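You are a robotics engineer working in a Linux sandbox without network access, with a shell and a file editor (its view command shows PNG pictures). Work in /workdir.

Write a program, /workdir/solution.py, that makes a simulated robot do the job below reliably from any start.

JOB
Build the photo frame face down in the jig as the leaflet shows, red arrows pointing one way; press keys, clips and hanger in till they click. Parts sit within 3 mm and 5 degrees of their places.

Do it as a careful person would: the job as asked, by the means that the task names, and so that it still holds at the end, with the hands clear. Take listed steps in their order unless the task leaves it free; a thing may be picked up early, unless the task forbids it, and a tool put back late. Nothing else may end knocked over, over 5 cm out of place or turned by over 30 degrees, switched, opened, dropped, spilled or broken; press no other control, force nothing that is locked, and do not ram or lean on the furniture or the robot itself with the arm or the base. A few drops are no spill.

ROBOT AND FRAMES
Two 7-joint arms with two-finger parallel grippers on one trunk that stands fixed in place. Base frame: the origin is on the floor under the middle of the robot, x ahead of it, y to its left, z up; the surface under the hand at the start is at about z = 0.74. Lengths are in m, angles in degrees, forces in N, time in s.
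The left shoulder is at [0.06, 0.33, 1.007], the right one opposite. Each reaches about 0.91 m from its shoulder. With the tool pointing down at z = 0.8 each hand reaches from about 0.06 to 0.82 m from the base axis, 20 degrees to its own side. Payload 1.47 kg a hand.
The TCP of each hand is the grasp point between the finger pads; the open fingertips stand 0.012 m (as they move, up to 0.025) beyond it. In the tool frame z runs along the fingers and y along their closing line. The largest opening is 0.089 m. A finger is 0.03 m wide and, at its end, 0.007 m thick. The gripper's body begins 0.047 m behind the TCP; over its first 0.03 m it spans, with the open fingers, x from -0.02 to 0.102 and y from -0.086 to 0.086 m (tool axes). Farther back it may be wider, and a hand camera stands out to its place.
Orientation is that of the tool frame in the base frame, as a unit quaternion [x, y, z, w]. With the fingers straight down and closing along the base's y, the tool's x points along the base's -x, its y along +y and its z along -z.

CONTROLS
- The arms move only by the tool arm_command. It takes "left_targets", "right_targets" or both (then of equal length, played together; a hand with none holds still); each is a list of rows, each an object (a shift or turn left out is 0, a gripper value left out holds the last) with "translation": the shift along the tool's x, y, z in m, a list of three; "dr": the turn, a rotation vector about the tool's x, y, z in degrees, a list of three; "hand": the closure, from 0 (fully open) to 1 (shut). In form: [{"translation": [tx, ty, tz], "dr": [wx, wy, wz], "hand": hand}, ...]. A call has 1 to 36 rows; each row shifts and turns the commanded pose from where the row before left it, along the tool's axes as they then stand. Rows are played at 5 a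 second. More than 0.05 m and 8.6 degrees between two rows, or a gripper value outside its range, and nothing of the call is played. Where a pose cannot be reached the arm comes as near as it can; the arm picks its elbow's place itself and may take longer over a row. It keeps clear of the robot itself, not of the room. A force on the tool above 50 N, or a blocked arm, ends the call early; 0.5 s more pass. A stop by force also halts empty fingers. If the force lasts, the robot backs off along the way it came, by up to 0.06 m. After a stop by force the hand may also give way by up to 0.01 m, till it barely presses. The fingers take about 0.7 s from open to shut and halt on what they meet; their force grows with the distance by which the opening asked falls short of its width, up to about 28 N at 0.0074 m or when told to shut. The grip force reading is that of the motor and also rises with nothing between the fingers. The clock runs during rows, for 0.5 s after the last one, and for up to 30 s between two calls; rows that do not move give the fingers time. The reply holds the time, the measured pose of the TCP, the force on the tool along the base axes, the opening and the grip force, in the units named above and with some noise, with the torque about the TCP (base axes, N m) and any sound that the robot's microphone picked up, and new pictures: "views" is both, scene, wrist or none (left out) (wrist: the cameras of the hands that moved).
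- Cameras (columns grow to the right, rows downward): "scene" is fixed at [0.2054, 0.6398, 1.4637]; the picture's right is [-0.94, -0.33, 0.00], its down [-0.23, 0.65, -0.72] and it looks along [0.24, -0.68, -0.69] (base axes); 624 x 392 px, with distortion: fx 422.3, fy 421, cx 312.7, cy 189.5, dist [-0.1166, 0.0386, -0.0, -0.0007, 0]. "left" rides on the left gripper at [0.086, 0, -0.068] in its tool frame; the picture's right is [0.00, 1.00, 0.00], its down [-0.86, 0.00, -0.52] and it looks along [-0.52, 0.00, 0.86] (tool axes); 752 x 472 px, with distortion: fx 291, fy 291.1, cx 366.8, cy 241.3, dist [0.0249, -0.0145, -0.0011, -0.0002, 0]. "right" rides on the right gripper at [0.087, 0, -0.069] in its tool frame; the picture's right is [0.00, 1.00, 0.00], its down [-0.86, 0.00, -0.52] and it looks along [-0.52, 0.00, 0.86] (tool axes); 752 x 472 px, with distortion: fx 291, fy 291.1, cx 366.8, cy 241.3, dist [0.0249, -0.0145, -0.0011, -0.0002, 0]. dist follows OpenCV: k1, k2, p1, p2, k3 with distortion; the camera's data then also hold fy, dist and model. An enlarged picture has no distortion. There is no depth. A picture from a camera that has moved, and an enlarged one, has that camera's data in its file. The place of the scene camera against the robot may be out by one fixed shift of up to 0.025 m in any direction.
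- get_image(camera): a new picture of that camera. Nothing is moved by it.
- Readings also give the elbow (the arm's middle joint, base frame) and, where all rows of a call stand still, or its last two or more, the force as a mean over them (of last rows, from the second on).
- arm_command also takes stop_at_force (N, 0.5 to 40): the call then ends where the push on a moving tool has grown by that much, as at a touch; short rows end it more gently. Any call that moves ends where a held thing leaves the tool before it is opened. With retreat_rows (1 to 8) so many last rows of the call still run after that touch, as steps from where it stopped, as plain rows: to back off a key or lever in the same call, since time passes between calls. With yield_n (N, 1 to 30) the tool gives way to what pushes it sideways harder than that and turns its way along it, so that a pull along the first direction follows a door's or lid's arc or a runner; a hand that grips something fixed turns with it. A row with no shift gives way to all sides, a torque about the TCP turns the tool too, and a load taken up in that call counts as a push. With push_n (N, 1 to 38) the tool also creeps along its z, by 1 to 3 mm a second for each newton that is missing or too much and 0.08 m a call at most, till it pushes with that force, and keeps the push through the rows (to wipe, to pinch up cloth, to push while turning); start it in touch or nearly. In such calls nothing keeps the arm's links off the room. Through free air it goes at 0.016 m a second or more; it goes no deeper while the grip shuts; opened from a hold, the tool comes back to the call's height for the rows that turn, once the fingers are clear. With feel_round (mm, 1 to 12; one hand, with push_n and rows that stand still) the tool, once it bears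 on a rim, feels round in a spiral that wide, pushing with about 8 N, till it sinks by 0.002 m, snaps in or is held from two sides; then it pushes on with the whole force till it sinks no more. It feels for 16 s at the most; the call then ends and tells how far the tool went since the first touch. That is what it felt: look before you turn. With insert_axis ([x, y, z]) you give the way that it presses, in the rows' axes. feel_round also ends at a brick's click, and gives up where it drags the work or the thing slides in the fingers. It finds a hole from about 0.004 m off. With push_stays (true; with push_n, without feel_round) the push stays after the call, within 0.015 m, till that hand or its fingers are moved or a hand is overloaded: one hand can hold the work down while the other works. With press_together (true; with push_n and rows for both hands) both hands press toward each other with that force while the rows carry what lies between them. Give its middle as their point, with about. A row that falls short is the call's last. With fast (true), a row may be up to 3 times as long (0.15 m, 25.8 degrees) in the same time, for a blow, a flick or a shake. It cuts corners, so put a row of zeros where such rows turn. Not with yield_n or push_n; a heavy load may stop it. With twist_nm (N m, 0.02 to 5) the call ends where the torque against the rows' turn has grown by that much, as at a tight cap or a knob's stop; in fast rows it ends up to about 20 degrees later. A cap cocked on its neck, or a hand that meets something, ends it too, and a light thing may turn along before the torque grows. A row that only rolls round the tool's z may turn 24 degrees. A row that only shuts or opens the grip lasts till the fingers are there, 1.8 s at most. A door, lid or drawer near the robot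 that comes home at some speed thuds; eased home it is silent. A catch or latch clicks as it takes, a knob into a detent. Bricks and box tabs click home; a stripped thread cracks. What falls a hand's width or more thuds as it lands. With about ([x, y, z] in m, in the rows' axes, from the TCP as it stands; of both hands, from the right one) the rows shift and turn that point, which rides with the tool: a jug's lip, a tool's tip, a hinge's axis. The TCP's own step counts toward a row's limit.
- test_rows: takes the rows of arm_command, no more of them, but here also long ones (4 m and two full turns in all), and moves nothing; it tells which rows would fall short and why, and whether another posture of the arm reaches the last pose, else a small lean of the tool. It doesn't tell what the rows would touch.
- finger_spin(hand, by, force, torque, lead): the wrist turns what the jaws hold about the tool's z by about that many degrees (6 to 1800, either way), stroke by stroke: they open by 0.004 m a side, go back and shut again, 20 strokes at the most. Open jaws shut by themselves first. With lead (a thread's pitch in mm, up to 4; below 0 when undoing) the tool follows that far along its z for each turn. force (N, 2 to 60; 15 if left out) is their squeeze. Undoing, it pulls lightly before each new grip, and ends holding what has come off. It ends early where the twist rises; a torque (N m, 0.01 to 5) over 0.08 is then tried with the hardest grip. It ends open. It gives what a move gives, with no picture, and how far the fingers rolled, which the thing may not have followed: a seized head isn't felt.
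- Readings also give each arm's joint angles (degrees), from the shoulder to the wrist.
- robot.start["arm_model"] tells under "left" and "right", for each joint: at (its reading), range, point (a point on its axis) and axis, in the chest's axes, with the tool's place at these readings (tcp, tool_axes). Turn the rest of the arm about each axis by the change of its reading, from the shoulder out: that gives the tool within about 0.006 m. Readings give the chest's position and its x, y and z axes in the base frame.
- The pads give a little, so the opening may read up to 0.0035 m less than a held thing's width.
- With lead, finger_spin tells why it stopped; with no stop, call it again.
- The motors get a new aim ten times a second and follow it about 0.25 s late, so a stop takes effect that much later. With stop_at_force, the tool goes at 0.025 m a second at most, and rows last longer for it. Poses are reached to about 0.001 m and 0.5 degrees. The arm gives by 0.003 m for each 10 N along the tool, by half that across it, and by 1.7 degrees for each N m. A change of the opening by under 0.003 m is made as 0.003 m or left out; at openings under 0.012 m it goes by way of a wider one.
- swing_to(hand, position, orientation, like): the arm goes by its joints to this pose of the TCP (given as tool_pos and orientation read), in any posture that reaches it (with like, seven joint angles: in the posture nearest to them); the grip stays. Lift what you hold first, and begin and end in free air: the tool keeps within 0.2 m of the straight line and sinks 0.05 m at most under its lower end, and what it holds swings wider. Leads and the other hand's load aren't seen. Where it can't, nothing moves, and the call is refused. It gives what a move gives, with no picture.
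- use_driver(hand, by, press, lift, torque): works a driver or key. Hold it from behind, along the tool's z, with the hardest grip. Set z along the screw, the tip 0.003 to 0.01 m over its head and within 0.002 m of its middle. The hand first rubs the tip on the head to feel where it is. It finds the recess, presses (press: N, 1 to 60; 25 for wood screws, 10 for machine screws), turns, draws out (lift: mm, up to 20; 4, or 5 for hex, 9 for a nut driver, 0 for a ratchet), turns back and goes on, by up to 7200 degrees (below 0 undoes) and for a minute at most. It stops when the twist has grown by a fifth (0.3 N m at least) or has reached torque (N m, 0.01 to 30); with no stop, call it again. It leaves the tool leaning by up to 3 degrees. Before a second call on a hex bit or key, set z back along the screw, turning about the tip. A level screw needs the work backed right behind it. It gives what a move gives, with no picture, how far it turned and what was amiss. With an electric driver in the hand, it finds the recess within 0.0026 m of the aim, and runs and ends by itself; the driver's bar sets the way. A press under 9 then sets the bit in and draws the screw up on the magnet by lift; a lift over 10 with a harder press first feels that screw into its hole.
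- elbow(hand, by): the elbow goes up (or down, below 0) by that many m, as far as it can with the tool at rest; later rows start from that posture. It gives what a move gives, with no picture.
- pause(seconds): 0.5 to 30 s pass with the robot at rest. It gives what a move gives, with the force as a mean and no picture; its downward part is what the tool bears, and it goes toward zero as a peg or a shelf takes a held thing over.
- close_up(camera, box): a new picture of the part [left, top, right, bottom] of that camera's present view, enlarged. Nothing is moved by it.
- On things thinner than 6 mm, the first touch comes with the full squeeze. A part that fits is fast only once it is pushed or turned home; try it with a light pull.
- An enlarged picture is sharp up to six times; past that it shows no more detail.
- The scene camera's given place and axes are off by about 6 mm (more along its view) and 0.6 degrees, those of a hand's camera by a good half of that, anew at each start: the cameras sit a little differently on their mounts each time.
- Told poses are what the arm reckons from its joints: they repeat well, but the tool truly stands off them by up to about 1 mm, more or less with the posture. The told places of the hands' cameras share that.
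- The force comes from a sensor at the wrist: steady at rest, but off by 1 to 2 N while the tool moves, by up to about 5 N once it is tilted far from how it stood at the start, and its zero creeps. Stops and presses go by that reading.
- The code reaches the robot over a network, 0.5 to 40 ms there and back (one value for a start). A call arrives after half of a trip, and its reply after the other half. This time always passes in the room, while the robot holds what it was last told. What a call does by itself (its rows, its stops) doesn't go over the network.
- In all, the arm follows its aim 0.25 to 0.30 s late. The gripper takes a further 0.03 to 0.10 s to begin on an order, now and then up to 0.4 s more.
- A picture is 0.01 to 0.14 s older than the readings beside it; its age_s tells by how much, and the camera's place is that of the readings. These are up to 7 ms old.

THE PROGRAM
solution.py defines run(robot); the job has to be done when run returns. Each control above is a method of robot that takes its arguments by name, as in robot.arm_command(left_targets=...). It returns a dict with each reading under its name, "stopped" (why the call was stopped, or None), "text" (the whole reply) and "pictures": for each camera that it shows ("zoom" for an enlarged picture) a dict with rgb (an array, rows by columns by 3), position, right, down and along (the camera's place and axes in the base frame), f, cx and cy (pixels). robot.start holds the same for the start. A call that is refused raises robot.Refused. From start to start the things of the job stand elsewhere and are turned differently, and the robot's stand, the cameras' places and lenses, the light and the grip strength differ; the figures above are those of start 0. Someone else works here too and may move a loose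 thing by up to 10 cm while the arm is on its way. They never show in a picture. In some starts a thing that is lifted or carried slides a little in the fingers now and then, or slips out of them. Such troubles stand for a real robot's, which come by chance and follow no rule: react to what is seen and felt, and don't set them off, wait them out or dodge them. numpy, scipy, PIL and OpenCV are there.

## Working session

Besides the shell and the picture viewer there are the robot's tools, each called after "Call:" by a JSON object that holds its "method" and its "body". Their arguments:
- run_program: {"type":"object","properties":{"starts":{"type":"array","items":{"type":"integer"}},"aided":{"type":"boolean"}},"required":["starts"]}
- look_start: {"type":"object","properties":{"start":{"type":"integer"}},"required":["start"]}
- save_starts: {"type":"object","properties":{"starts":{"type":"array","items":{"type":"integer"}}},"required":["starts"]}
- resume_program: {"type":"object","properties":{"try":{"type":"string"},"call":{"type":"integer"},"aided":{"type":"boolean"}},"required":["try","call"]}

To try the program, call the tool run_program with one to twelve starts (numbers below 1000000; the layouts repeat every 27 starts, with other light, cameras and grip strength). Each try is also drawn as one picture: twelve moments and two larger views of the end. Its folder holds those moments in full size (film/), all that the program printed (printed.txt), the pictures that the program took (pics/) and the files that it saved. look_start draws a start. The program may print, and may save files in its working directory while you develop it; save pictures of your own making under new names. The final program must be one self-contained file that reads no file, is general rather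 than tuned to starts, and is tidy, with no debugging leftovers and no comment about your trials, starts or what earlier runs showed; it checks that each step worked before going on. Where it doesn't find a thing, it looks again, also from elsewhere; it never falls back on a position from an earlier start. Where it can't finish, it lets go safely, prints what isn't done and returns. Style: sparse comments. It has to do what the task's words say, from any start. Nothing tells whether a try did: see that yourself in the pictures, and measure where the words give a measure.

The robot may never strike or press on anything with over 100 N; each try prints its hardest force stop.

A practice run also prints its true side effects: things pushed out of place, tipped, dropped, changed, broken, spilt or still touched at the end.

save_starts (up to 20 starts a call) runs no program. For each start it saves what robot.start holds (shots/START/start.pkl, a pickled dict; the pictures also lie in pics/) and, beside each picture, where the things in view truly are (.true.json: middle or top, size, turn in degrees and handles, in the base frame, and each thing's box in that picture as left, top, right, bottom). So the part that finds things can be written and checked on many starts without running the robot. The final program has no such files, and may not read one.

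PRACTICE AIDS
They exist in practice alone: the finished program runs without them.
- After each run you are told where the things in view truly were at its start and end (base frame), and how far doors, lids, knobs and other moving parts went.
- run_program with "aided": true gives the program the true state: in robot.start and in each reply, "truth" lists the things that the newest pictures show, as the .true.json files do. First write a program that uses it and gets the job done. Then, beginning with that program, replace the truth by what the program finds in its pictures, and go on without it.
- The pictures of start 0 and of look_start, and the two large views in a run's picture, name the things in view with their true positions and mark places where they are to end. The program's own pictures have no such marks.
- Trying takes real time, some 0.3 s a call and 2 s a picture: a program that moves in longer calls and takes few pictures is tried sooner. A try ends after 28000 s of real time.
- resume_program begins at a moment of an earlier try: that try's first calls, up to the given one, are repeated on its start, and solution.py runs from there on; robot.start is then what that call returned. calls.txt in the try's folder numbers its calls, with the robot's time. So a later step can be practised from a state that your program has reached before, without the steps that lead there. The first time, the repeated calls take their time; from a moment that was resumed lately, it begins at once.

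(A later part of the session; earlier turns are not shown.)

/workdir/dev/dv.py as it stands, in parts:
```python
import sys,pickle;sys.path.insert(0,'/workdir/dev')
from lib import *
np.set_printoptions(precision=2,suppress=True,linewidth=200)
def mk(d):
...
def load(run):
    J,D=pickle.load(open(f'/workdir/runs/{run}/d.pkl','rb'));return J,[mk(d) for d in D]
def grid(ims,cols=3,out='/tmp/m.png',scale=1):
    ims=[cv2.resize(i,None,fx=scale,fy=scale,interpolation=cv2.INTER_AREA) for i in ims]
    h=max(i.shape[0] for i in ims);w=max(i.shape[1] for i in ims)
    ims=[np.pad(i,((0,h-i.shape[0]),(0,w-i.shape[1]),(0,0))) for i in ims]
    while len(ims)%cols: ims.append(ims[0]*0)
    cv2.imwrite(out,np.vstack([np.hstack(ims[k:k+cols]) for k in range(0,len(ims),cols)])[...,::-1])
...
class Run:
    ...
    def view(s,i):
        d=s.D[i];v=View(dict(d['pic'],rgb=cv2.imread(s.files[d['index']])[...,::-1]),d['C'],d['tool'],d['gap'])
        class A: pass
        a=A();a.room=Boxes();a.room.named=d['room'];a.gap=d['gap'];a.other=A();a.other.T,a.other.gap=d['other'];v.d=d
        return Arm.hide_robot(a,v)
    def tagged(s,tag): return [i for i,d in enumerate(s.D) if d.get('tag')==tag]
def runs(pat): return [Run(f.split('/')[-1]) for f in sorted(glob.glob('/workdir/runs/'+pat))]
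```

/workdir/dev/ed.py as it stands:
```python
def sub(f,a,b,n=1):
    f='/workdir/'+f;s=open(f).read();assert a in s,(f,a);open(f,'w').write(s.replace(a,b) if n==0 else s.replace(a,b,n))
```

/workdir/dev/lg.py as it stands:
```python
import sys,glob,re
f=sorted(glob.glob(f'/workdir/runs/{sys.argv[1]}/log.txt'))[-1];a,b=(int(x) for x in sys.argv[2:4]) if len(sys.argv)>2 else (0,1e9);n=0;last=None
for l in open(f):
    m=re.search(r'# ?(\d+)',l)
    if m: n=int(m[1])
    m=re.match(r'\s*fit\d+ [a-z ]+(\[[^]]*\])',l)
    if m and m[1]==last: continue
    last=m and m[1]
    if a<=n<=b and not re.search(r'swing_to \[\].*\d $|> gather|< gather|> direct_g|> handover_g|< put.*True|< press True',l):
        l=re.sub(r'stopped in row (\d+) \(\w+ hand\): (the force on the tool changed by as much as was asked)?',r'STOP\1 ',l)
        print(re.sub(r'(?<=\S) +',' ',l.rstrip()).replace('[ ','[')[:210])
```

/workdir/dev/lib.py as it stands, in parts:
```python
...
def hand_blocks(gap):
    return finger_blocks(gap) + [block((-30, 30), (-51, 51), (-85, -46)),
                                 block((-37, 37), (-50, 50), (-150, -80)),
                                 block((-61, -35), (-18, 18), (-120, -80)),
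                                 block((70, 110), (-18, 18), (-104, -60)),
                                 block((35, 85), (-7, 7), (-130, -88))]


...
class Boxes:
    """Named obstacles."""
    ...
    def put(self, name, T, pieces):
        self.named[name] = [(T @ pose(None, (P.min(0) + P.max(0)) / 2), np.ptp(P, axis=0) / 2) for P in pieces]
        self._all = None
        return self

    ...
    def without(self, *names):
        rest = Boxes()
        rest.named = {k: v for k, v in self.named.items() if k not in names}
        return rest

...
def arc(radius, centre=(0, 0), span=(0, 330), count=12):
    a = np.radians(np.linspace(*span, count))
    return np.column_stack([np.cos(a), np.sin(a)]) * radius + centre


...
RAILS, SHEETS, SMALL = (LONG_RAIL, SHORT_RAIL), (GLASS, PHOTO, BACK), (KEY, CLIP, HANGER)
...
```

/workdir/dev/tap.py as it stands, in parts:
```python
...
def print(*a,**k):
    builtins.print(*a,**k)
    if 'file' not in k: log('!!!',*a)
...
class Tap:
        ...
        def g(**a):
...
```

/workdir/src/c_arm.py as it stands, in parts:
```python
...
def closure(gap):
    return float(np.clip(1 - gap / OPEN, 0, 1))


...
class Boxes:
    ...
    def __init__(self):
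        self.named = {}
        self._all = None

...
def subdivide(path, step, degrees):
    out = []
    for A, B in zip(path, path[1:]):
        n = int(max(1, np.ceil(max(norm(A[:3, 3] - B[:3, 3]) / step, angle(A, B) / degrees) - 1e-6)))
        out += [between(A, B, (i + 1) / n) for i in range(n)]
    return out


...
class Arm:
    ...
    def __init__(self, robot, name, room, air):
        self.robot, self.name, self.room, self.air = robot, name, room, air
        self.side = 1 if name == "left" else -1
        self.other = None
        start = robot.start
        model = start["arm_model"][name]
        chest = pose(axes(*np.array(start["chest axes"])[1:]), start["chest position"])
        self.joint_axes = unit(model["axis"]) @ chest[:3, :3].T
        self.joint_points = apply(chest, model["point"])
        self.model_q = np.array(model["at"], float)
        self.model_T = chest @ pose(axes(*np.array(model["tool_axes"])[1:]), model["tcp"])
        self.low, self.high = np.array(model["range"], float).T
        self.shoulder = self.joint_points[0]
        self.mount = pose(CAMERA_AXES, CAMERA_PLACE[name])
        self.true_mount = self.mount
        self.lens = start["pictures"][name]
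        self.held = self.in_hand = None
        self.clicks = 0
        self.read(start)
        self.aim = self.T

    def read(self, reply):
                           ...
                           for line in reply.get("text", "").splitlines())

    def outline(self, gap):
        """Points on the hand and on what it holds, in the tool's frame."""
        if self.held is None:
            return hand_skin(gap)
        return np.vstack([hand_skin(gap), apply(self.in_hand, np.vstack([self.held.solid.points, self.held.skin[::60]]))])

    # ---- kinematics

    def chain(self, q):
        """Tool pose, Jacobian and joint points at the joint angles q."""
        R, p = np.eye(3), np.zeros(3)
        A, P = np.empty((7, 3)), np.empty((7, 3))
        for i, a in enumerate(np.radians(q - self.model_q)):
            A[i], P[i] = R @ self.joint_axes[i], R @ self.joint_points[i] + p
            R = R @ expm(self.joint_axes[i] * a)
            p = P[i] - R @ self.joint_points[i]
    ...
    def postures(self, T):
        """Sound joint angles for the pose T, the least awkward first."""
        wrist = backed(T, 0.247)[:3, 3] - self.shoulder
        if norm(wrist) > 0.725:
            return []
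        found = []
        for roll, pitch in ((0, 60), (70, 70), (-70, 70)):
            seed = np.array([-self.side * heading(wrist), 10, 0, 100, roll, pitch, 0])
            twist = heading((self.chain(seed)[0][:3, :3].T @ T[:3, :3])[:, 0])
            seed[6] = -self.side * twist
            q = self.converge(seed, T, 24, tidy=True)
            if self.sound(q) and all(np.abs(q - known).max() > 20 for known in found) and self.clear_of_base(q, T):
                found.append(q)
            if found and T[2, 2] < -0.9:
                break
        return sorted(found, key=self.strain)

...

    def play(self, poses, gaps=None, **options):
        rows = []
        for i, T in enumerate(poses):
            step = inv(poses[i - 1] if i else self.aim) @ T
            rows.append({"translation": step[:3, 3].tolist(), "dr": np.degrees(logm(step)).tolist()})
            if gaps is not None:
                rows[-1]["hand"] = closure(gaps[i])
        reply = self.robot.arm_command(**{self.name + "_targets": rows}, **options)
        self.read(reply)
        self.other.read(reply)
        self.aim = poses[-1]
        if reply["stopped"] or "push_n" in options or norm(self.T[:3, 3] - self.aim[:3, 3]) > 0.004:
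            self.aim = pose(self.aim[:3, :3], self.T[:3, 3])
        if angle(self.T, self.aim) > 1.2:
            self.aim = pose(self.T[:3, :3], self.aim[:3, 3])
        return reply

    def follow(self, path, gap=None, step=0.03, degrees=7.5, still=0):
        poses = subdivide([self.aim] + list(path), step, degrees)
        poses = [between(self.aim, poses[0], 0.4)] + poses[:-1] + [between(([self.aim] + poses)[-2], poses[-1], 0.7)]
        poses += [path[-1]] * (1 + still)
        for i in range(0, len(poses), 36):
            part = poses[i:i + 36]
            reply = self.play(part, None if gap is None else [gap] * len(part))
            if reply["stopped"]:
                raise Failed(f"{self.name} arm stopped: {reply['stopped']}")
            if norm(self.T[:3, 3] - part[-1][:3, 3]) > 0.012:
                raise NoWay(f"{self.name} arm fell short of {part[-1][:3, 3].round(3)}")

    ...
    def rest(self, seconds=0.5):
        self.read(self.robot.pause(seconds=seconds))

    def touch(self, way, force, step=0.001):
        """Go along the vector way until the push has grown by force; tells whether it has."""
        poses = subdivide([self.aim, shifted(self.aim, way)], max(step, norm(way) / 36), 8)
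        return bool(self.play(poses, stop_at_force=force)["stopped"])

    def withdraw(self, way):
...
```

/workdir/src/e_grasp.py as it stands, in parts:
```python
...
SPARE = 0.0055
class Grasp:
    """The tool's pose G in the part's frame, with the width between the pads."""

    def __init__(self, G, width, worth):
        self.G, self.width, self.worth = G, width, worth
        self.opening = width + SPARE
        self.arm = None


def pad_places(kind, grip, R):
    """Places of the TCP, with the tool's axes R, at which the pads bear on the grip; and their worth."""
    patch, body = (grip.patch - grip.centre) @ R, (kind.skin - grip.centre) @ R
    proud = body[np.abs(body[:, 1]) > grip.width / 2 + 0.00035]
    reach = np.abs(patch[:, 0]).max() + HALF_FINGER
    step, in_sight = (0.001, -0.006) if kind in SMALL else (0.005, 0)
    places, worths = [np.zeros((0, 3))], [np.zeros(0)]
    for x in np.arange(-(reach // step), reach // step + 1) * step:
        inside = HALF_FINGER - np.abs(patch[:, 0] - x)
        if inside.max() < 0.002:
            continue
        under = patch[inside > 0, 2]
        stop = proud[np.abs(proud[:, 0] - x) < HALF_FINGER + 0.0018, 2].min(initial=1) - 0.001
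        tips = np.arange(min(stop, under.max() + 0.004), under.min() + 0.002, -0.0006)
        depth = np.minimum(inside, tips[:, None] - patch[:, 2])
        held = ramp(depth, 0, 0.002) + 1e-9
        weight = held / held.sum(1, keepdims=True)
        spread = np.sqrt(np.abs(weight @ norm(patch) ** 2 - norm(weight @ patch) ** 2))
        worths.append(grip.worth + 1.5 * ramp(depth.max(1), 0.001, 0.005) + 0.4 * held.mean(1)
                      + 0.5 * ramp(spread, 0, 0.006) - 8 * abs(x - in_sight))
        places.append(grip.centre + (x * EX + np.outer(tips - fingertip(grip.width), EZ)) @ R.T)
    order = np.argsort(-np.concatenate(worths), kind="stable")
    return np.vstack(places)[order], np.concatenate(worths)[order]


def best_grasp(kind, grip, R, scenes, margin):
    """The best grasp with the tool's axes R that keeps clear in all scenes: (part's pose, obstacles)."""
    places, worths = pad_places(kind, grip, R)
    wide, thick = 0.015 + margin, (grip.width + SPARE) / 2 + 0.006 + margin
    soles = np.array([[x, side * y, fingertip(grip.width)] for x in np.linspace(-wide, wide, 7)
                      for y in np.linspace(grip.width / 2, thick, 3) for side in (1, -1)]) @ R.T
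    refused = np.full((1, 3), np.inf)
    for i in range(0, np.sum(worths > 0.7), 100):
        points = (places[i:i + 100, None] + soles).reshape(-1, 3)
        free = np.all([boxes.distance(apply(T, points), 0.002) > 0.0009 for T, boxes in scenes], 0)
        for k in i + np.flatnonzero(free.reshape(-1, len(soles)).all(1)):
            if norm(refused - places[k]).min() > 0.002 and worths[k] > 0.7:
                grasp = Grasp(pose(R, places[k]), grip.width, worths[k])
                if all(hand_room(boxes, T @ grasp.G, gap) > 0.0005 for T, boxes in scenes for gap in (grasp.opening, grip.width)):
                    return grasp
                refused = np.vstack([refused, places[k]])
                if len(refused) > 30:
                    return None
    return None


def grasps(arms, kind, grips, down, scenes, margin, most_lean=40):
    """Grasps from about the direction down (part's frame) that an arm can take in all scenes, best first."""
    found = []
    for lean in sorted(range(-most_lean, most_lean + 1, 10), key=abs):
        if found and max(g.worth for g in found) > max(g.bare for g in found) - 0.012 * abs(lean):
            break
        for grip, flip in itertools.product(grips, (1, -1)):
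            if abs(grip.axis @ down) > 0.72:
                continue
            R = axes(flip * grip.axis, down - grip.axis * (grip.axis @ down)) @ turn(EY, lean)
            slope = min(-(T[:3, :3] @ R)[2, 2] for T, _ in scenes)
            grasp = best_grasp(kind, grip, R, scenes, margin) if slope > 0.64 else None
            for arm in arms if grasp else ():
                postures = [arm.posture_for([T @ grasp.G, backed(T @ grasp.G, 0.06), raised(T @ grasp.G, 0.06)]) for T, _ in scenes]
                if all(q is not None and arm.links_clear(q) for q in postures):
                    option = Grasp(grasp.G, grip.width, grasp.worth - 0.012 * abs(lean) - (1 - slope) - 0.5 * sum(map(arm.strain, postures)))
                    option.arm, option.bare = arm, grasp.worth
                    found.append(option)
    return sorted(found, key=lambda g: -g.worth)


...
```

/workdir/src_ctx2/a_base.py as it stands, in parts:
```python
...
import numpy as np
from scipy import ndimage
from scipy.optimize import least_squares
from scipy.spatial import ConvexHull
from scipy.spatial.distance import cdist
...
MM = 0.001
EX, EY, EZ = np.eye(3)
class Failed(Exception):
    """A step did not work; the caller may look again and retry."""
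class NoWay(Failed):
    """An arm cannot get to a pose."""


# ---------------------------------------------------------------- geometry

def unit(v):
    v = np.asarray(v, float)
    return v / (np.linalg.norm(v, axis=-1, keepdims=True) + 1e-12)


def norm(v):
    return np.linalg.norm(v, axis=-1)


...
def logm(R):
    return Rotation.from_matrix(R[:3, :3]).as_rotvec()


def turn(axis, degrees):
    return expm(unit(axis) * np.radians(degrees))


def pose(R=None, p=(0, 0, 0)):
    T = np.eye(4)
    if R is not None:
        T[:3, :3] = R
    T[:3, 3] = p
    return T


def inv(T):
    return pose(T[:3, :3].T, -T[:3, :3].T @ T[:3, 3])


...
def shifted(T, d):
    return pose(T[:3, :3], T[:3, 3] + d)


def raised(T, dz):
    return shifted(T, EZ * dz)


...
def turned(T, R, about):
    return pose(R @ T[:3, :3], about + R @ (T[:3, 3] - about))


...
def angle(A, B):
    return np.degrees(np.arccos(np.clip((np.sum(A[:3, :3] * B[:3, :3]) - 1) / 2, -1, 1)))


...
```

View /workdir/start0/pics/000_scene.png

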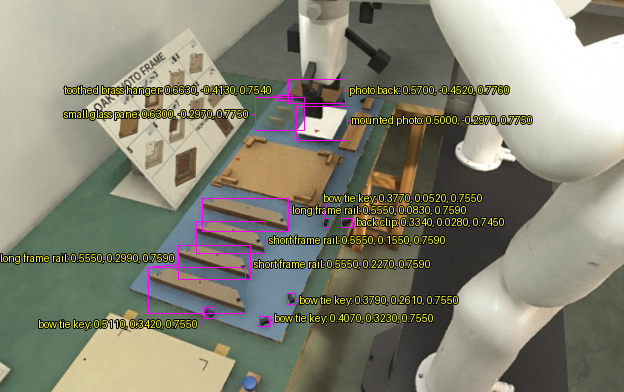

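```bash
cd /workdir && python3 dev/lg.py 016_start0 576 1150 | grep -v "^ > inspect_small" | head -120; cat runs/016_start0/printed.txt | tail -5; sed -n '495,506p' runs/016_start0/calls.txt | cut -c1-200
```

```text
> plan_pinch #576 <back [24. -409. 18.] up [0.01 0.47 0.88] err [0.6 0.9 -0.5] tilt 28/29 yaw -0/-90.0> T[0. 0. 26.]
< plan_pinch [right <pinch [1. 0. 0.] 40 -1 [-76. 18. 0.]> T[0. 0. 26.]] 0.2s
> take_sheet #576 right <back [24. -409. 18.] up [0.01 0.47 0.88] err [0.6 0.9 -0.5] tilt 28/29 yaw -0/-90.0> <pinch [1. 0. 0.] 40 -1 [-76. 18. 0.]>
 fit69 back [v101 v102] 0.98 [0.59 0.34 0.37] [0.62 0.22 0.02] err [1.2 1.2 -0.1] tilt 29/29 yaw -0/-90.0
 # 586 r [3.5] [487.2 -479.8 785. ] [-0.5, 0.6, 0.1] 0.0187
> put_sheet #589 right T[0. 0. 26.]
 fit70 back [v103 v104] 0.97 [-3.98 -6.68 -0.78] [-0.54 -0.09 -6.14] err [-1.5 -0.2 -0.5] tilt 41/41 yaw -7/-94.0
 # 604 r [1.5] [494.8 -64.4 883.7] [-0.3, 0.7, -0.1] 0.0036 STOP21
 < inspect_small <clip [-210. -315. -4.] up [0.96 -0.08 -0.27] err [0.9 -0.1 -1.2] tilt 106/106 yaw 9/-170.0> 1.7s
 < inspect_small None 17.5s
 < inspect_small <clip [-118. -399. 5.] up [-0.96 -0.08 -0.28] err [0.8 0.3 -0.8] tilt 106/106 yaw -11/168.0> 1.7s
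 < inspect_small <clip [-59. -376. 5.] up [-0.96 -0.09 -0.28] err [0.7 0.8 -0.8] tilt 106/106 yaw 35/-148.0> 1.8s
 < inspect_small None 16.2s
 < inspect_small <clip [0. -394. -3.] up [0.96 0.07 0.29] err [211.1 -78.6 0.3] tilt 73/106 yaw -13/-170.0> 16.5s
 < inspect_small None 15.7s
< handover_grasps [<G right w3.4 0.87 z[-0.96 0. 0.28] in[18.12 0. 21.53]> <G left w4.9 2.27 z[0. 0. -1.] in[8. 0. 27.41]> T[497. -83. 847.]] 0.2s
> pick #686 <clip [-210. 108. -4.] up [0.96 -0.07 -0.28] err [0.1 -0.8 -1.3] tilt 106/106 yaw -44/136.0> <G right w3.4 0.87 z[-0.96 0. 0.28] in[18.12 0. 21.53]>
 fit71 clip [v128 v129] 0.90 [-0.64 1.21 -0.03] [2.16 0.44 -0.25] err [-0.5 0.4 -1.3] tilt 107/106 yaw -48/136.0
 # 696 r [3.5] [319.7 42.4 767.5] [-0.3, 0.5, -0.1] 0.0096
 shut 0.0031 [-0.3 0.6 -0.2]
> hand_over #700 <G right w3.4 0.87 z[-0.96 0. 0.28] in[18.12 0. 21.53]> <G left w4.9 2.27 z[0. 0. -1.] in[8. 0. 27.41]> T[497. -83. 847.]
 fit72 clip [v130] 0.92 [0.44 -0.04 -1.15] [-0.71 0.5 0.35] err [0.2 0. -0.4] tilt 52/51 yaw -90/87.0
 fit73 clip [v131 v132] 0.89 [-0.6 0.76 1.2 ] [1.07 -1.97 -1.13] err [0.1 -0.5 0.7] tilt 51/51 yaw -94/87.0
 # 717 l [3.5] [504.2 -63.8 865.7] [0.2, 0.0, -0.3] 0.0109
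 shut 0.0047 [0. -0.3 0. ]
> put_small #724 left T[0. -61. 30.]
 fit74 marks [v133 v134] 1.00 [-0.1 1.14 -0.29] [0.01 0.02 0.28]
 fit75 clip [v135] 0.82 [-0.04 0.01 0.13] [0.01 0.32 -0.07] err [-0.6 0.4 -1.4] tilt 0/0 yaw -0/180.0
 # 738 l [3] [545.8 -135.5 806.9] [0.2, -0.1, 0.1] 0.0047 STOP17
 # 739 l [10] [546. -135.5 806.9] [0.1, 0.1, 0.9] 0.0047 STOP15
 # 740 l [17] [546.3 -135.8 806.6] [-3.8, 4.5, 14.0] 0.0047
 # 741 l [24] [546.5 -136. 805.3] [-9.5, 10.3, 29.1] 0.0047 heard: snap
< handover_grasps [<G right w3.4 1.17 z[-0.99 0. 0.1 ] in[17.23 0. 20.82]> <G left w4.9 2.27 z[0. 0. -1.] in[8. 0. 27.41]> T[497. -85. 845.]] 0.5s
> pick #744 <clip [-211. -313. -4.] up [0.96 -0.08 -0.27] err [0.9 -0.1 -1.2] tilt 106/106 yaw 9/-170.0> <G right w3.4 1.17 z[-0.99 0. 0.1 ] in[17.23 0. 20.82]>
 fit76 clip [v136 v137] 0.88 [-0.32 -0.07 0.57] [-0.67 1.53 0.02] err [0.6 -0.2 -0.6] tilt 107/106 yaw 10/-170.0
 # 757 r [3.5] [318.7 -397.2 770. ] [-0.6, 0.6, -0.1] 0.0099
 shut 0.0031 [-0.6 0.6 -0.2]
> hand_over #761 <G right w3.4 1.17 z[-0.99 0. 0.1 ] in[17.23 0. 20.82]> <G left w4.9 2.27 z[0. 0. -1.] in[8. 0. 27.41]> T[497. -85. 845.]
 fit77 clip [v138] 0.88 [-0.33 0.04 -0.44] [0.14 1.65 -0.03] err [0.5 0.1 -0.4] tilt 46/45 yaw -89/90.0
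 fit78 clip [v139 v140] 0.82 [-0.53 0.4 1.32] [-0.2 -1.24 0.05] err [0.1 -0.9 0.7] tilt 46/45 yaw -91/90.0
 # 778 l [3.5] [506.1 -67.7 864.6] [-0.2, 0.2, -0.6] 0.0109
 shut 0.0047 [-0.1 1.1 -0.3]
> put_small #785 left T[0. 61. 30.]
 fit79 marks [v141 v142] 1.00 [0.61 -0.72 -0.26] [0.01 -0.02 0.25]
 fit80 clip [v143] 0.81 [-0.1 0.03 0.38] [-0.01 1.64 -0.08] err [-0.2 -2.1 -1.9] tilt 2/1 yaw -180/0.0
 # 798 l [3] [545.9 -29.4 806.7] [0.4, 0.1, 0.1] 0.0047 STOP18
 # 799 l [10] [546.2 -29.5 806.7] [-0.1, 0.4, 0.5] 0.0047 STOP13
 # 800 l [17] [546.3 -29.6 806.7] [-0.3, 0.5, 0.7] 0.0047 STOP20
 # 801 l [24] [546.6 -30.2 806.4] [-7.6, 7.0, 21.3] 0.0047
 # 802 l [31] [547.4 -30.6 804.9] [-18.0, 14.5, 42.7] 0.0052 heard: snap
 # 805 l [] [545.5 -30. 814.9] [-0.3, -0.2, -0.3] 0.0117 STOP4 the held thing left the tool
!!! clip 2: left arm stopped: STOP4 the held thing left the tool; the commanded pose is now the measured one; looking again.
> recover #805
< handover_grasps [<G right w3.4 0.87 z[0.96 0. 0.28] in[18.12 0. 20.92]> <G left w4.9 2.27 z[0. 0. -1.] in[8. 0. 27.41]> T[513. -85. 847.]] 0.2s
> pick #810 <clip [-60. -374. 6.] up [-0.96 -0.09 -0.28] err [-60.3 -321.2 -26.8] tilt 106/0 yaw 35/-179.0> <G right w3.4 0.87 z[0.96 0. 0.28] in[18.12 0. 20.92]>
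 fit81 clip [v144 v145] 0.96 [0.16 0.03 -0.33] [-0.3 -1.17 -0.35] err [0.8 0.9 -1.1] tilt 107/106 yaw 32/-148.0
 # 825 r [3.5] [502.9 -445.9 775.3] [-0.6, 0.6, -0.1] 0.0099
 shut 0.0031 [-0.5 0.9 -0.2]
> hand_over #828 <G right w3.4 0.87 z[0.96 0. 0.28] in[18.12 0. 20.92]> <G left w4.9 2.27 z[0. 0. -1.] in[8. 0. 27.41]> T[513. -85. 847.]
 fit82 clip [v146] 0.91 [0.26 0.02 -0.64] [0.07 0.37 -0.06] err [-0. -0.2 -0.2] tilt 53/52 yaw 91/-89.0
 fit83 clip [v147 v148] 0.82 [-0.43 0.99 1.4 ] [-0.26 0.25 0.28] err [-0. -0.6 1. ] tilt 53/52 yaw 91/-89.0
 # 844 l [3.5] [505.3 -65.9 862.9] [0.1, -0.2, -0.2] 0.0104
 shut 0.0052 [0. 0. -0.1]
> put_small #851 left T[0. 61. 30.]
 fit84 marks [v149 v150] 0.92 [0.03 -1.79 -0.15] [-0.01 -0.04 0.22]
 fit85 clip [v151] 0.69 [0.2 0. 0.34] [0.01 0.6 -0.03] err [-0.4 -1.5 -1.4] tilt 0/1 yaw -180/0.0
 # 864 l [3] [548.2 -33.1 822.2] [-0.4, 0.8, 3.3] 0.0052 STOP5
 # 865 l [9, 3.5] [552.2 -29.7 815.3] [0.6, 0.4, 0.3] 0.0052 the left tool went since the first touch: [0.0038, 0.0035, -0.0068]|STOP2 it sank and bears again, or is held from two sides
< put_small False 0.4s
> put_small #867 left T[0. 61. 30.]
 fit104 marks [v152 v153] 0.93 [1.09 -1.53 -0.39] [-0.02 -0.05 -0. ]
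 fit105 clip [v154] 0.46 [-0.27 -0.01 -0.32] [0. -0.79 0. ] err [0.1 -2.3 0.4] tilt 1/3 yaw -180/0.0
 # 880 l [3] [547.7 -23.7 824.3] [0.0, 0.3, 1.4] 0.0052 STOP5
 # 881 l [9, 3.5] [553.5 -16.5 816.9] [0.2, 0.1, 0.7] 0.0052 the left tool went since the first touch: [0.0055, 0.0073, -0.0075]|STOP2 it sank and bears again, or is held from two sides
< put_small False 0.4s
> put_small #883 left T[0. 61. 30.]
 fit124 marks [v155 v156] 0.92 [0.94 -1.9 -0.22] [-0.03 -0.03 0.14]
 fit125 clip [v157] 0.63 [0.39 -0.07 -0.47] [0.06 -3.26 -0. ] err [0.5 -6.5 -4.7] tilt 4/4 yaw 180/0.0
 # 896 l [3] [546.8 -25. 824.1] [0.3, 0.7, 0.8] 0.0047 STOP5
 # 897 l [9, 3.5] [550.8 -24.5 816.9] [0.3, 0.2, 0.7] 0.0047 the left tool went since the first touch: [0.0037, 0.001, -0.007]|STOP2 it sank and bears again, or is held from two sides
< put_small False 0.4s
!!! clip 2: the clip does not go in; looking again.
> recover #899
 > set_down #901 left
  # 904 l [2.5] [410.5 90.4 784.9] [0.6, -0.1, -0.1] 0.0047 STOP19
 < inspect_small <clip [-135. 166. 7.] up [-0.06 -0.34 0.94] err [0.2 -1. -0.2] tilt 20/20 yaw 179/0.0> 18.4s
 < inspect_small <clip [1. 53. 32.] up [-0.04 -0.01 1. ] err [0.3 -1. -0.2] tilt 2/0 yaw -179/0.0> 1.9s
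< direct_grasp <G right w4.9 2.27 z[0. 0. -1.] in[8. 0. 27.41]> 0.1s
> pick #932 <clip [1. 53. 32.] up [-0.04 -0.01 1. ] err [0.3 -1. -0.2] tilt 2/0 yaw -179/0.0> <G right w4.9 2.27 z[0. 0. -1.] in[8. 0. 27.41]>
 fit144 clip [v165 v166] 0.90 [-0.06 1.59 2.4 ] [4.95 0.22 -0.54] err [0.3 0.6 2.2] tilt 6/0 yaw -180/0.0
 # 945 r [3.5] [545.1 -31.7 807.8] [-0.4, 0.9, -0.2] 0.0099
 shut 0.0052 [-0.4 1. -0.2]
> put_small #947 right T[0. 61. 30.]
 fit145 marks [v167 v168] 0.25 [-0. -1.86 0.22] [0. -0. -0.07]
 fit146 clip [v169] 0.36 [0.36 0.01 0.26] [0.01 -0.12 0. ] err [-0.2 -2. 4.3] tilt 0/13 yaw -180/0.0
!!! clip 2: the place for the clip does not look as it should; looking again.
> recover #954
 > set_down #957 right
  # 958 r [] [474.3 58.5 826.6] [-0.4, 0.7, -0.7] 0.0052 heard: pop
  # 960 r [2.5] [475.1 59.3 813.6] [-0.4, 1.1, 0.4] 0.0052 STOP3
< direct_grasp <G left w4.9 2.21 z[0. 0. -1.] in[4. 0. 27.41]> 0.1s
> pick #963 <clip [-134. 164. 7.] up [-0.06 -0.34 0.94] err [-134.8 113. -43.2] tilt 20/13 yaw 179/0.0> <G left w4.9 2.21 z[0. 0. -1.] in[4. 0. 27.41]>
 fit165 clip [v170 v171] 0.07 [0.69 1.65 -0.61] [0.89 0.49 -0.04] err [1.9 29.7 -0.8] tilt 21/20 yaw 179/0.0
!!! clip 2: the clip is not where it was; looking again.
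> recover #970
 < inspect_small <clip [-136. 138. 8.] up [-0.02 -0.34 0.94] err [0. 0.1 0.3] tilt 20/20 yaw 179/0.0> 17.1s
 < inspect_small None 17.0s
 < inspect_small None 17.1s
< direct_grasp <G left w4.9 2.21 z[0. 0. -1.] in[4. 0. 27.41]> 0.1s
> pick #1018 <clip [-136. 138. 8.] up [-0.02 -0.34 0.94] err [-74. -2.9 -25.7] tilt 20/11 yaw 179/90.0> <G left w4.9 2.21 z[0. 0. -1.] in[4. 0. 27.41]>
 fit166 clip [v185 v186] 0.85 [-0.15 -0.6 0.34] [3.7 0.16 0.2 ] err [-0.1 -0.5 0.7] tilt 24/20 yaw 179/0.0
 # 1030 l [3.5] [408.2 54.2 784. ] [0.6, -0.2, -0.3] 0.0099
 shut 0.0052 [0.6 -0.1 -0.4]
> put_small #1032 left T[0. 61. 30.]
 fit167 marks [v187 v188] 0.03 [-0.27 -0.11 0.17] [0. 0. -0.]
 fit168 clip [v189] 0.56 [0.49 0.02 0.41] [0.17 0.59 0.04] err [-0.3 -0.4 -1.6] tilt 0/5 yaw -180/0.0
!!! clip 2: the place for the clip does not look as it should; looking again.
> recover #1039
 > set_down #1041 left
  # 1044 l [2.5] [407.8 90.1 784.9] [0.0, -0.1, -0.2] 0.0047 STOP17
clip 2: the place for the clip does not look as it should; looking again.
clip 2: the place for the clip does not look as it should; looking again.
clip 2: the place for the clip does not look as it should; looking again.
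Not done: clip 2, clip 3, clip 4, hanger.
calls 1868 pics 358 t 3303 cpu 363 real 3560
495 795.7 s arm_command
496 796.8 s pause
497 796.8 s close_up
498 798.9 s arm_command
499 799.7 s arm_command
500 800.4 s arm_command
501 801.2 s arm_command
502 804.1 s arm_command
503 804.9 s arm_command
504 805.6 s arm_command
505 807.2 s arm_command
506 811.9 s arm_command
```

```bash
cd /workdir
python3 - <<'E'
import sys;sys.path.insert(0,'dev')
from ed import sub
sub('dev/dv.py','''        class A: pass
        a=A();a.room=Boxes();a.room.named=d['room'];a.gap=d['gap'];a.other=A();a.other.T,a.other.gap=d['other'];v.d=d
''','''        class A: pass
        a=A();a.room=Boxes();a.room.named=d['room'];a.gap=d['gap'];a.other=A();a.other.T,a.other.gap=d['other'];v.d=d;a.held=None
        a.blockers=lambda:a.room.without().put('hand',a.other.T,hand_blocks(a.other.gap))
''')
E
cat > dev/t2.py <<'E'
from dv import *
ims=[]
for r in runs('015*')[:4]:
    n=0
    for i,d in enumerate(r.D):
        if d.get('tag')=='part' and 'hanger' in str(d.get('part',d)).lower()[:3000] and 'hanger' in str({k:v for k,v in d.items() if k!='room'}):
            if n in(0,1): ims.append(r.view(i).rgb[60:410,120:630])
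            n+=1
print(len(ims),{k:v for k,v in d.items() if k not in('room','C','tool','other','pic')})
if ims: grid(ims[:6],3,scale=.8)
E
cd dev && python3 t2.py
```

```text
0 {'index': 37, 'arm': 'right', 'call': 132, 'gap': 0.0888, 'P': array([ 0.66, -0.24,  0.75]), 'tag': 'part', 'truth': {'name': 'toothed brass hanger', 'centre': [0.667, -0.234, 0.754], 'size': [0.046, 0.009, 0.01], 'yaw': 76.0, 'tilt': 0, 'foot_top_z': [0.749, 0.759]}}
```

```bash
cd /workdir && cat > dev/t2.py <<'E'
from dv import *
ims=[]
for r in runs('015*')[:6]:
    n=0
    for i,d in enumerate(r.D):
        if d.get('tag')=='part' and 'hanger' in d['truth']['name']:
            if n in(1,): ims.append(r.view(i).rgb[60:410,120:630])
            n+=1
grid(ims[:6],3,scale=.7)
E
cd dev && python3 t2.py
```

```text
(no output)
```

View /tmp/m.png

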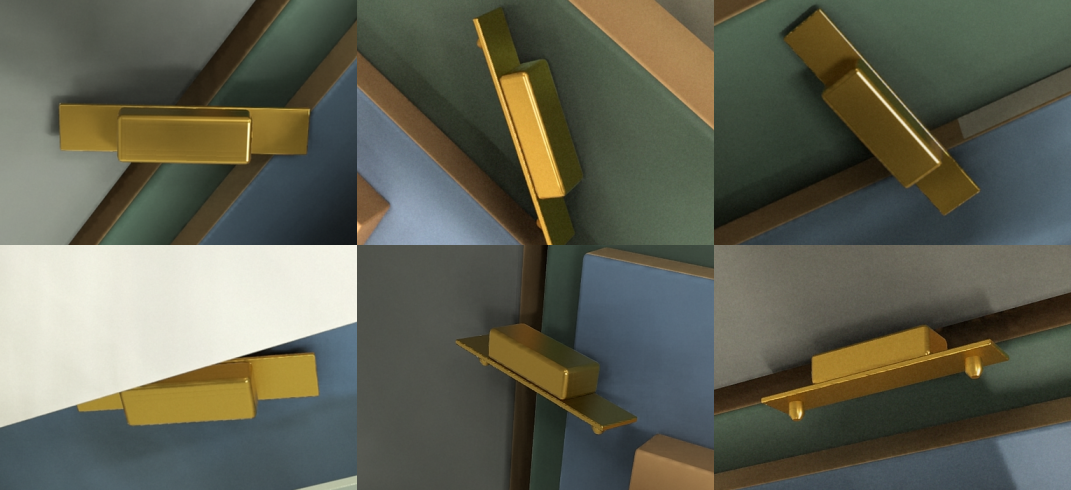

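```bash
cd /workdir && cp -r src src_ctx3 && python3 - <<'E'
import sys;sys.path.insert(0,'dev')
from ed import sub
f='src/a_base.py'
sub(f,'''from scipy import ndimage
from scipy.optimize import least_squares
''','')
sub(f,'''    """An arm cannot get to a pose."""
''','''    """An arm cannot get to a pose."""


class Hopeless(Exception):
    """The job cannot be finished."""
''')
sub('dev/dv.py','from lib import *','from lib import *\nfrom scipy.optimize import least_squares')
f='src/c_arm.py'
sub(f,'''        self.clicks = 0
''','''        self.clicks, self.tried = 0, []
''')
sub(f,'''    # ---- kinematics
''','''    def reluctance(self, T):
        """Grows with the way to the grasp pose T, and with each earlier try at it."""
        tries = sum(norm(T[:3, 3] - old[:3, 3]) < 0.008 and angle(T, old) < 15 for old in self.tried)
        return 0.5 * norm(T[:3, 3] - self.shoulder) + 0.5 * tries

    # ---- kinematics
''')
s=open(f).read()
a=s.index('    def play(self');b=s.index('    def follow(self')
s=s[:a]+'''    def play(self, poses, gaps=None, bearing=False, **options):
        """One row for each pose; tells why the arm stopped. A tool that is bearing on something lags its aim."""
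        rows = []
        for i, T in enumerate(poses):
            step = inv(poses[i - 1] if i else self.aim) @ T
            rows.append({"translation": step[:3, 3].tolist(), "dr": np.degrees(logm(step)).tolist()})
            if gaps is not None:
                rows[-1]["hand"] = closure(gaps[i])
        try:
            reply = self.robot.arm_command(**{self.name + "_targets": rows}, **options)
        except self.robot.Refused as refusal:
            raise NoWay(f"{self.name} arm refused: {refusal}") from refusal
        self.read(reply)
        self.other.read(reply)
        self.aim, stopped = poses[-1], reply["stopped"]
        if stopped or not bearing:
            if stopped or "push_n" in options or norm(self.T[:3, 3] - self.aim[:3, 3]) > 0.004:
                self.aim = pose(self.aim[:3, :3], self.T[:3, 3])
            if angle(self.T, self.aim) > 1.2:
                self.aim = pose(self.T[:3, :3], self.aim[:3, 3])
        if stopped and "left the tool" in stopped:
            self.rest()
            self.check_hold()
            done = int(np.argmin([norm(T[:3, 3] - self.T[:3, 3]) + angle(T, self.T) * MM for T in poses]))
            return self.play(poses[done:], gaps and gaps[done:], bearing, **options)
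        return stopped

    def check_hold(self):
        if self.held is not None and self.gap < 0.0009:
            raise Failed(f"the {self.held.name} slipped out")

'''+s[b:]
open(f,'w').write(s)
sub(f,'''            reply = self.play(part, None if gap is None else [gap] * len(part))
            if reply["stopped"]:
                raise Failed(f"{self.name} arm stopped: {reply['stopped']}")
            if norm''','''            stopped = self.play(part, None if gap is None else [gap] * len(part))
            if stopped:
                raise Failed(f"{self.name} arm stopped: {stopped}")
            if norm''')
sub(f,'''        return bool(self.play(poses, stop_at_force=force)["stopped"])
''','''        return bool(self.play(poses, bearing=True, stop_at_force=force))

    def wiggle(self, radius, twist=0.0):
        """From a touch, circle under a light push, so that what rests on an edge slides off it."""
        start = self.aim
        poses = [turned(shifted(start, [x, y, -0.003]), turn(EZ, twist * np.sin(1.18 * i)), start[:3, 3])
                 for i, (x, y) in enumerate(arc(radius, span=(0, 720), count=17))]
        self.play(poses + [raised(start, -0.003)], bearing=True)
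        self.play([raised(start, self.T[2, 3] - start[2, 3])], bearing=True)

    def push_home(self, clicks, most):
        """From a touch, push straight down till more clicks than those are heard; then ease off."""
        start, zero, height = self.aim, self.force, self.T[2, 3]
        way = 0.2 * unit((self.shoulder - start[:3, 3]) * [1, 1, 0]) - EZ
        for _ in range(24):
            push = self.force - zero
            if self.clicks > clicks or push[2] > most or norm(push) > 44:
                break
            # Under load the arm creeps away from its shoulder; the aim makes up for that.
            if self.play([shifted(self.aim, 0.0025 * way + 0.00012 * push * [1, 1, 0])], bearing=True):
                return self.clicks > clicks
        self.play(subdivide([self.aim, raised(start, self.T[2, 3] - height)], 0.005, 8), bearing=True)
        return self.clicks > clicks
''')

f='src/e_grasp.py'
sub(f,'''    step, in_sight = (0.001, -0.006) if kind in SMALL else (0.005, 0)''','''    step, in_sight, standoff = (0.001, -0.006, 0.001) if kind in SMALL else (0.005, 0, 0.0022)''')
sub(f,'''.min(initial=1) - 0.001''','''.min(initial=1) - standoff''')
sub(f,'''        if found and max(g.worth for g in found) > max(g.bare for g in found) - 0.012 * abs(lean):''','''        if found and max(g.worth for g in found) > ideal - 0.012 * abs(lean) - 0.25:''')
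sub(f,'''    found = []
    for lean in sorted(range(-most_lean, most_lean + 1, 10), key=abs):''','''    found, ideal = [], 0
    for lean in sorted(range(-40, 41, 10), key=abs):''')
sub(f,''', margin, most_lean=40):''',''', margin):''')
sub(f,'''                    option = Grasp(grasp.G, grip.width, grasp.worth - 0.012 * abs(lean) - (1 - slope) - 0.5 * sum(map(arm.strain, postures)))
                    option.arm, option.bare = arm, grasp.worth
                    found.append(option)
''','''                    cost = 0.012 * abs(lean) + 1 - slope + 0.5 * sum(map(arm.strain, postures)) + arm.reluctance(scenes[0][0] @ grasp.G)
                    found.append(Grasp(grasp.G, grip.width, grasp.worth - cost, arm))
                    ideal = max(ideal, grasp.worth)
''')
sub(f,'''    def __init__(self, G, width, worth):
        self.G, self.width, self.worth = G, width, worth
        self.opening = width + SPARE
        self.arm = None
''','''    def __init__(self, G, width, worth, arm=None):
        self.G, self.width, self.worth, self.arm = G, width, worth, arm
        self.opening = width + SPARE
''')
E
cat dev/truth.py; python3 - <<'E'
import json,glob
for n in range(27):
    seen={}
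    for f in glob.glob(f'/workdir/shots/{n}/pics/*.true.json'):
        d=json.load(open(f))
        for t in (d if isinstance(d,list) else d['things']): seen[(t['name'],tuple(t.get('centre',t.get('top',[0]))))]=t
    J=[t for t in seen.values() if 'jig' in t['name']]
    o=[]
    for t in seen.values():
        if any(k in t['name'] for k in('key','clip','hanger','rail')) and 'foot_top_z' in t:
            z=t['foot_top_z'][0]
            if z>.7505 or ('rail' in t['name'] and t['tilt']>2) or ('clip' in t['name'] and t['tilt'] not in(105,106,107)) or ('key' in t['name'] and t['tilt'] not in (0,180)) or ('hanger' in t['name'] and t['tilt']>0):
                o.append(f"{t['name'].split()[-1]} t{t['tilt']} z{(z-.749)*1000:.0f}")
    print(n,'; '.join(o))
E
```

```text
import json,glob
def truth(i):
    d={}
    for f in glob.glob(f'/workdir/shots/{i}/pics/*.true.json'):
        for t in json.load(open(f))['things']:
            d[(t['name'],tuple(t['centre']))]=t
    return [d[k] for k in sorted(d)]
if __name__=='__main__':
    ab={'back clip':'C','bow tie key':'K','long frame rail':'L','short frame rail':'S','mounted photo':'P','photo back':'B','small glass pane':'G','toothed brass hanger':'H'}
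    for i in range(27):
        print(i,' '.join('%s(%d,%d,%d|%d,%d)'%(ab.get(t['name'],t['name']),*[round(1000*c) for c in t['centre']],t['yaw'],t['tilt']) for t in truth(i)))
0 
1 hanger t17 z-11
2 clip t44 z-15; key t90 z-17; clip t0 z7; hanger t90 z-9
3 clip t0 z-16; hanger t15 z-10
4 key t90 z-17; clip t180 z-9
5 key t90 z-17; hanger t33 z-12
6 
7 key t90 z-17; hanger t89 z-9
8 key t90 z-17; clip t180 z-9; hanger t138 z-11
9 key t90 z-17; hanger t15 z-10
10 key t90 z-14; clip t180 z-9; hanger t180 z-9
11 clip t50 z-15; hanger t180 z-9
12 hanger t30 z-12
13 clip t180 z-9
14 key t90 z-17; hanger t15 z-10
15 key t90 z-17; key t90 z-14
16 hanger t90 z0
17 key t90 z-14; hanger t10 z-5
18 key t90 z-17
19 key t90 z-17; hanger t90 z0
20 clip t180 z-9; hanger t0 z7
21 rail t28 z-14; clip t0 z3
22 clip t102 z-12; key t90 z-14
23 clip t1 z3
24 key t90 z-17
25 key t90 z-17
26 rail t12 z-13; hanger t90 z-9
```

```bash
cd /workdir && diff -rq src src_ctx3; grep -n "def " src/c_arm.py | sed -n 18,70p | awk '{print $3}' | tr '\n' ' '
```

```text
Files src/a_base.py and src_ctx3/a_base.py differ
Files src/c_arm.py and src_ctx3/c_arm.py differ
Files src/e_grasp.py and src_ctx3/e_grasp.py differ
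hide(self, outline(self, step, B, __init__(self, read(self, value(key): outline(self, reluctance(self, chain(self, converge(self, margin(self, strain(self, sound(self, balls(self, postures(self, clear_of_base(self, links_clear(self, clear(self, rehearse(self, posture_for(self, aloft(self, play(self, check_hold(self): follow(self, settle(self, set_gap(self, rest(self, touch(self, wiggle(self, push_home(self, withdraw(self, routes(self, travel(self, swing(self, view_of(self, blockers(self): hide_robot(self, look(self): zoom(self, eye_pose(self, vantage(self, calibrate(self): 
```

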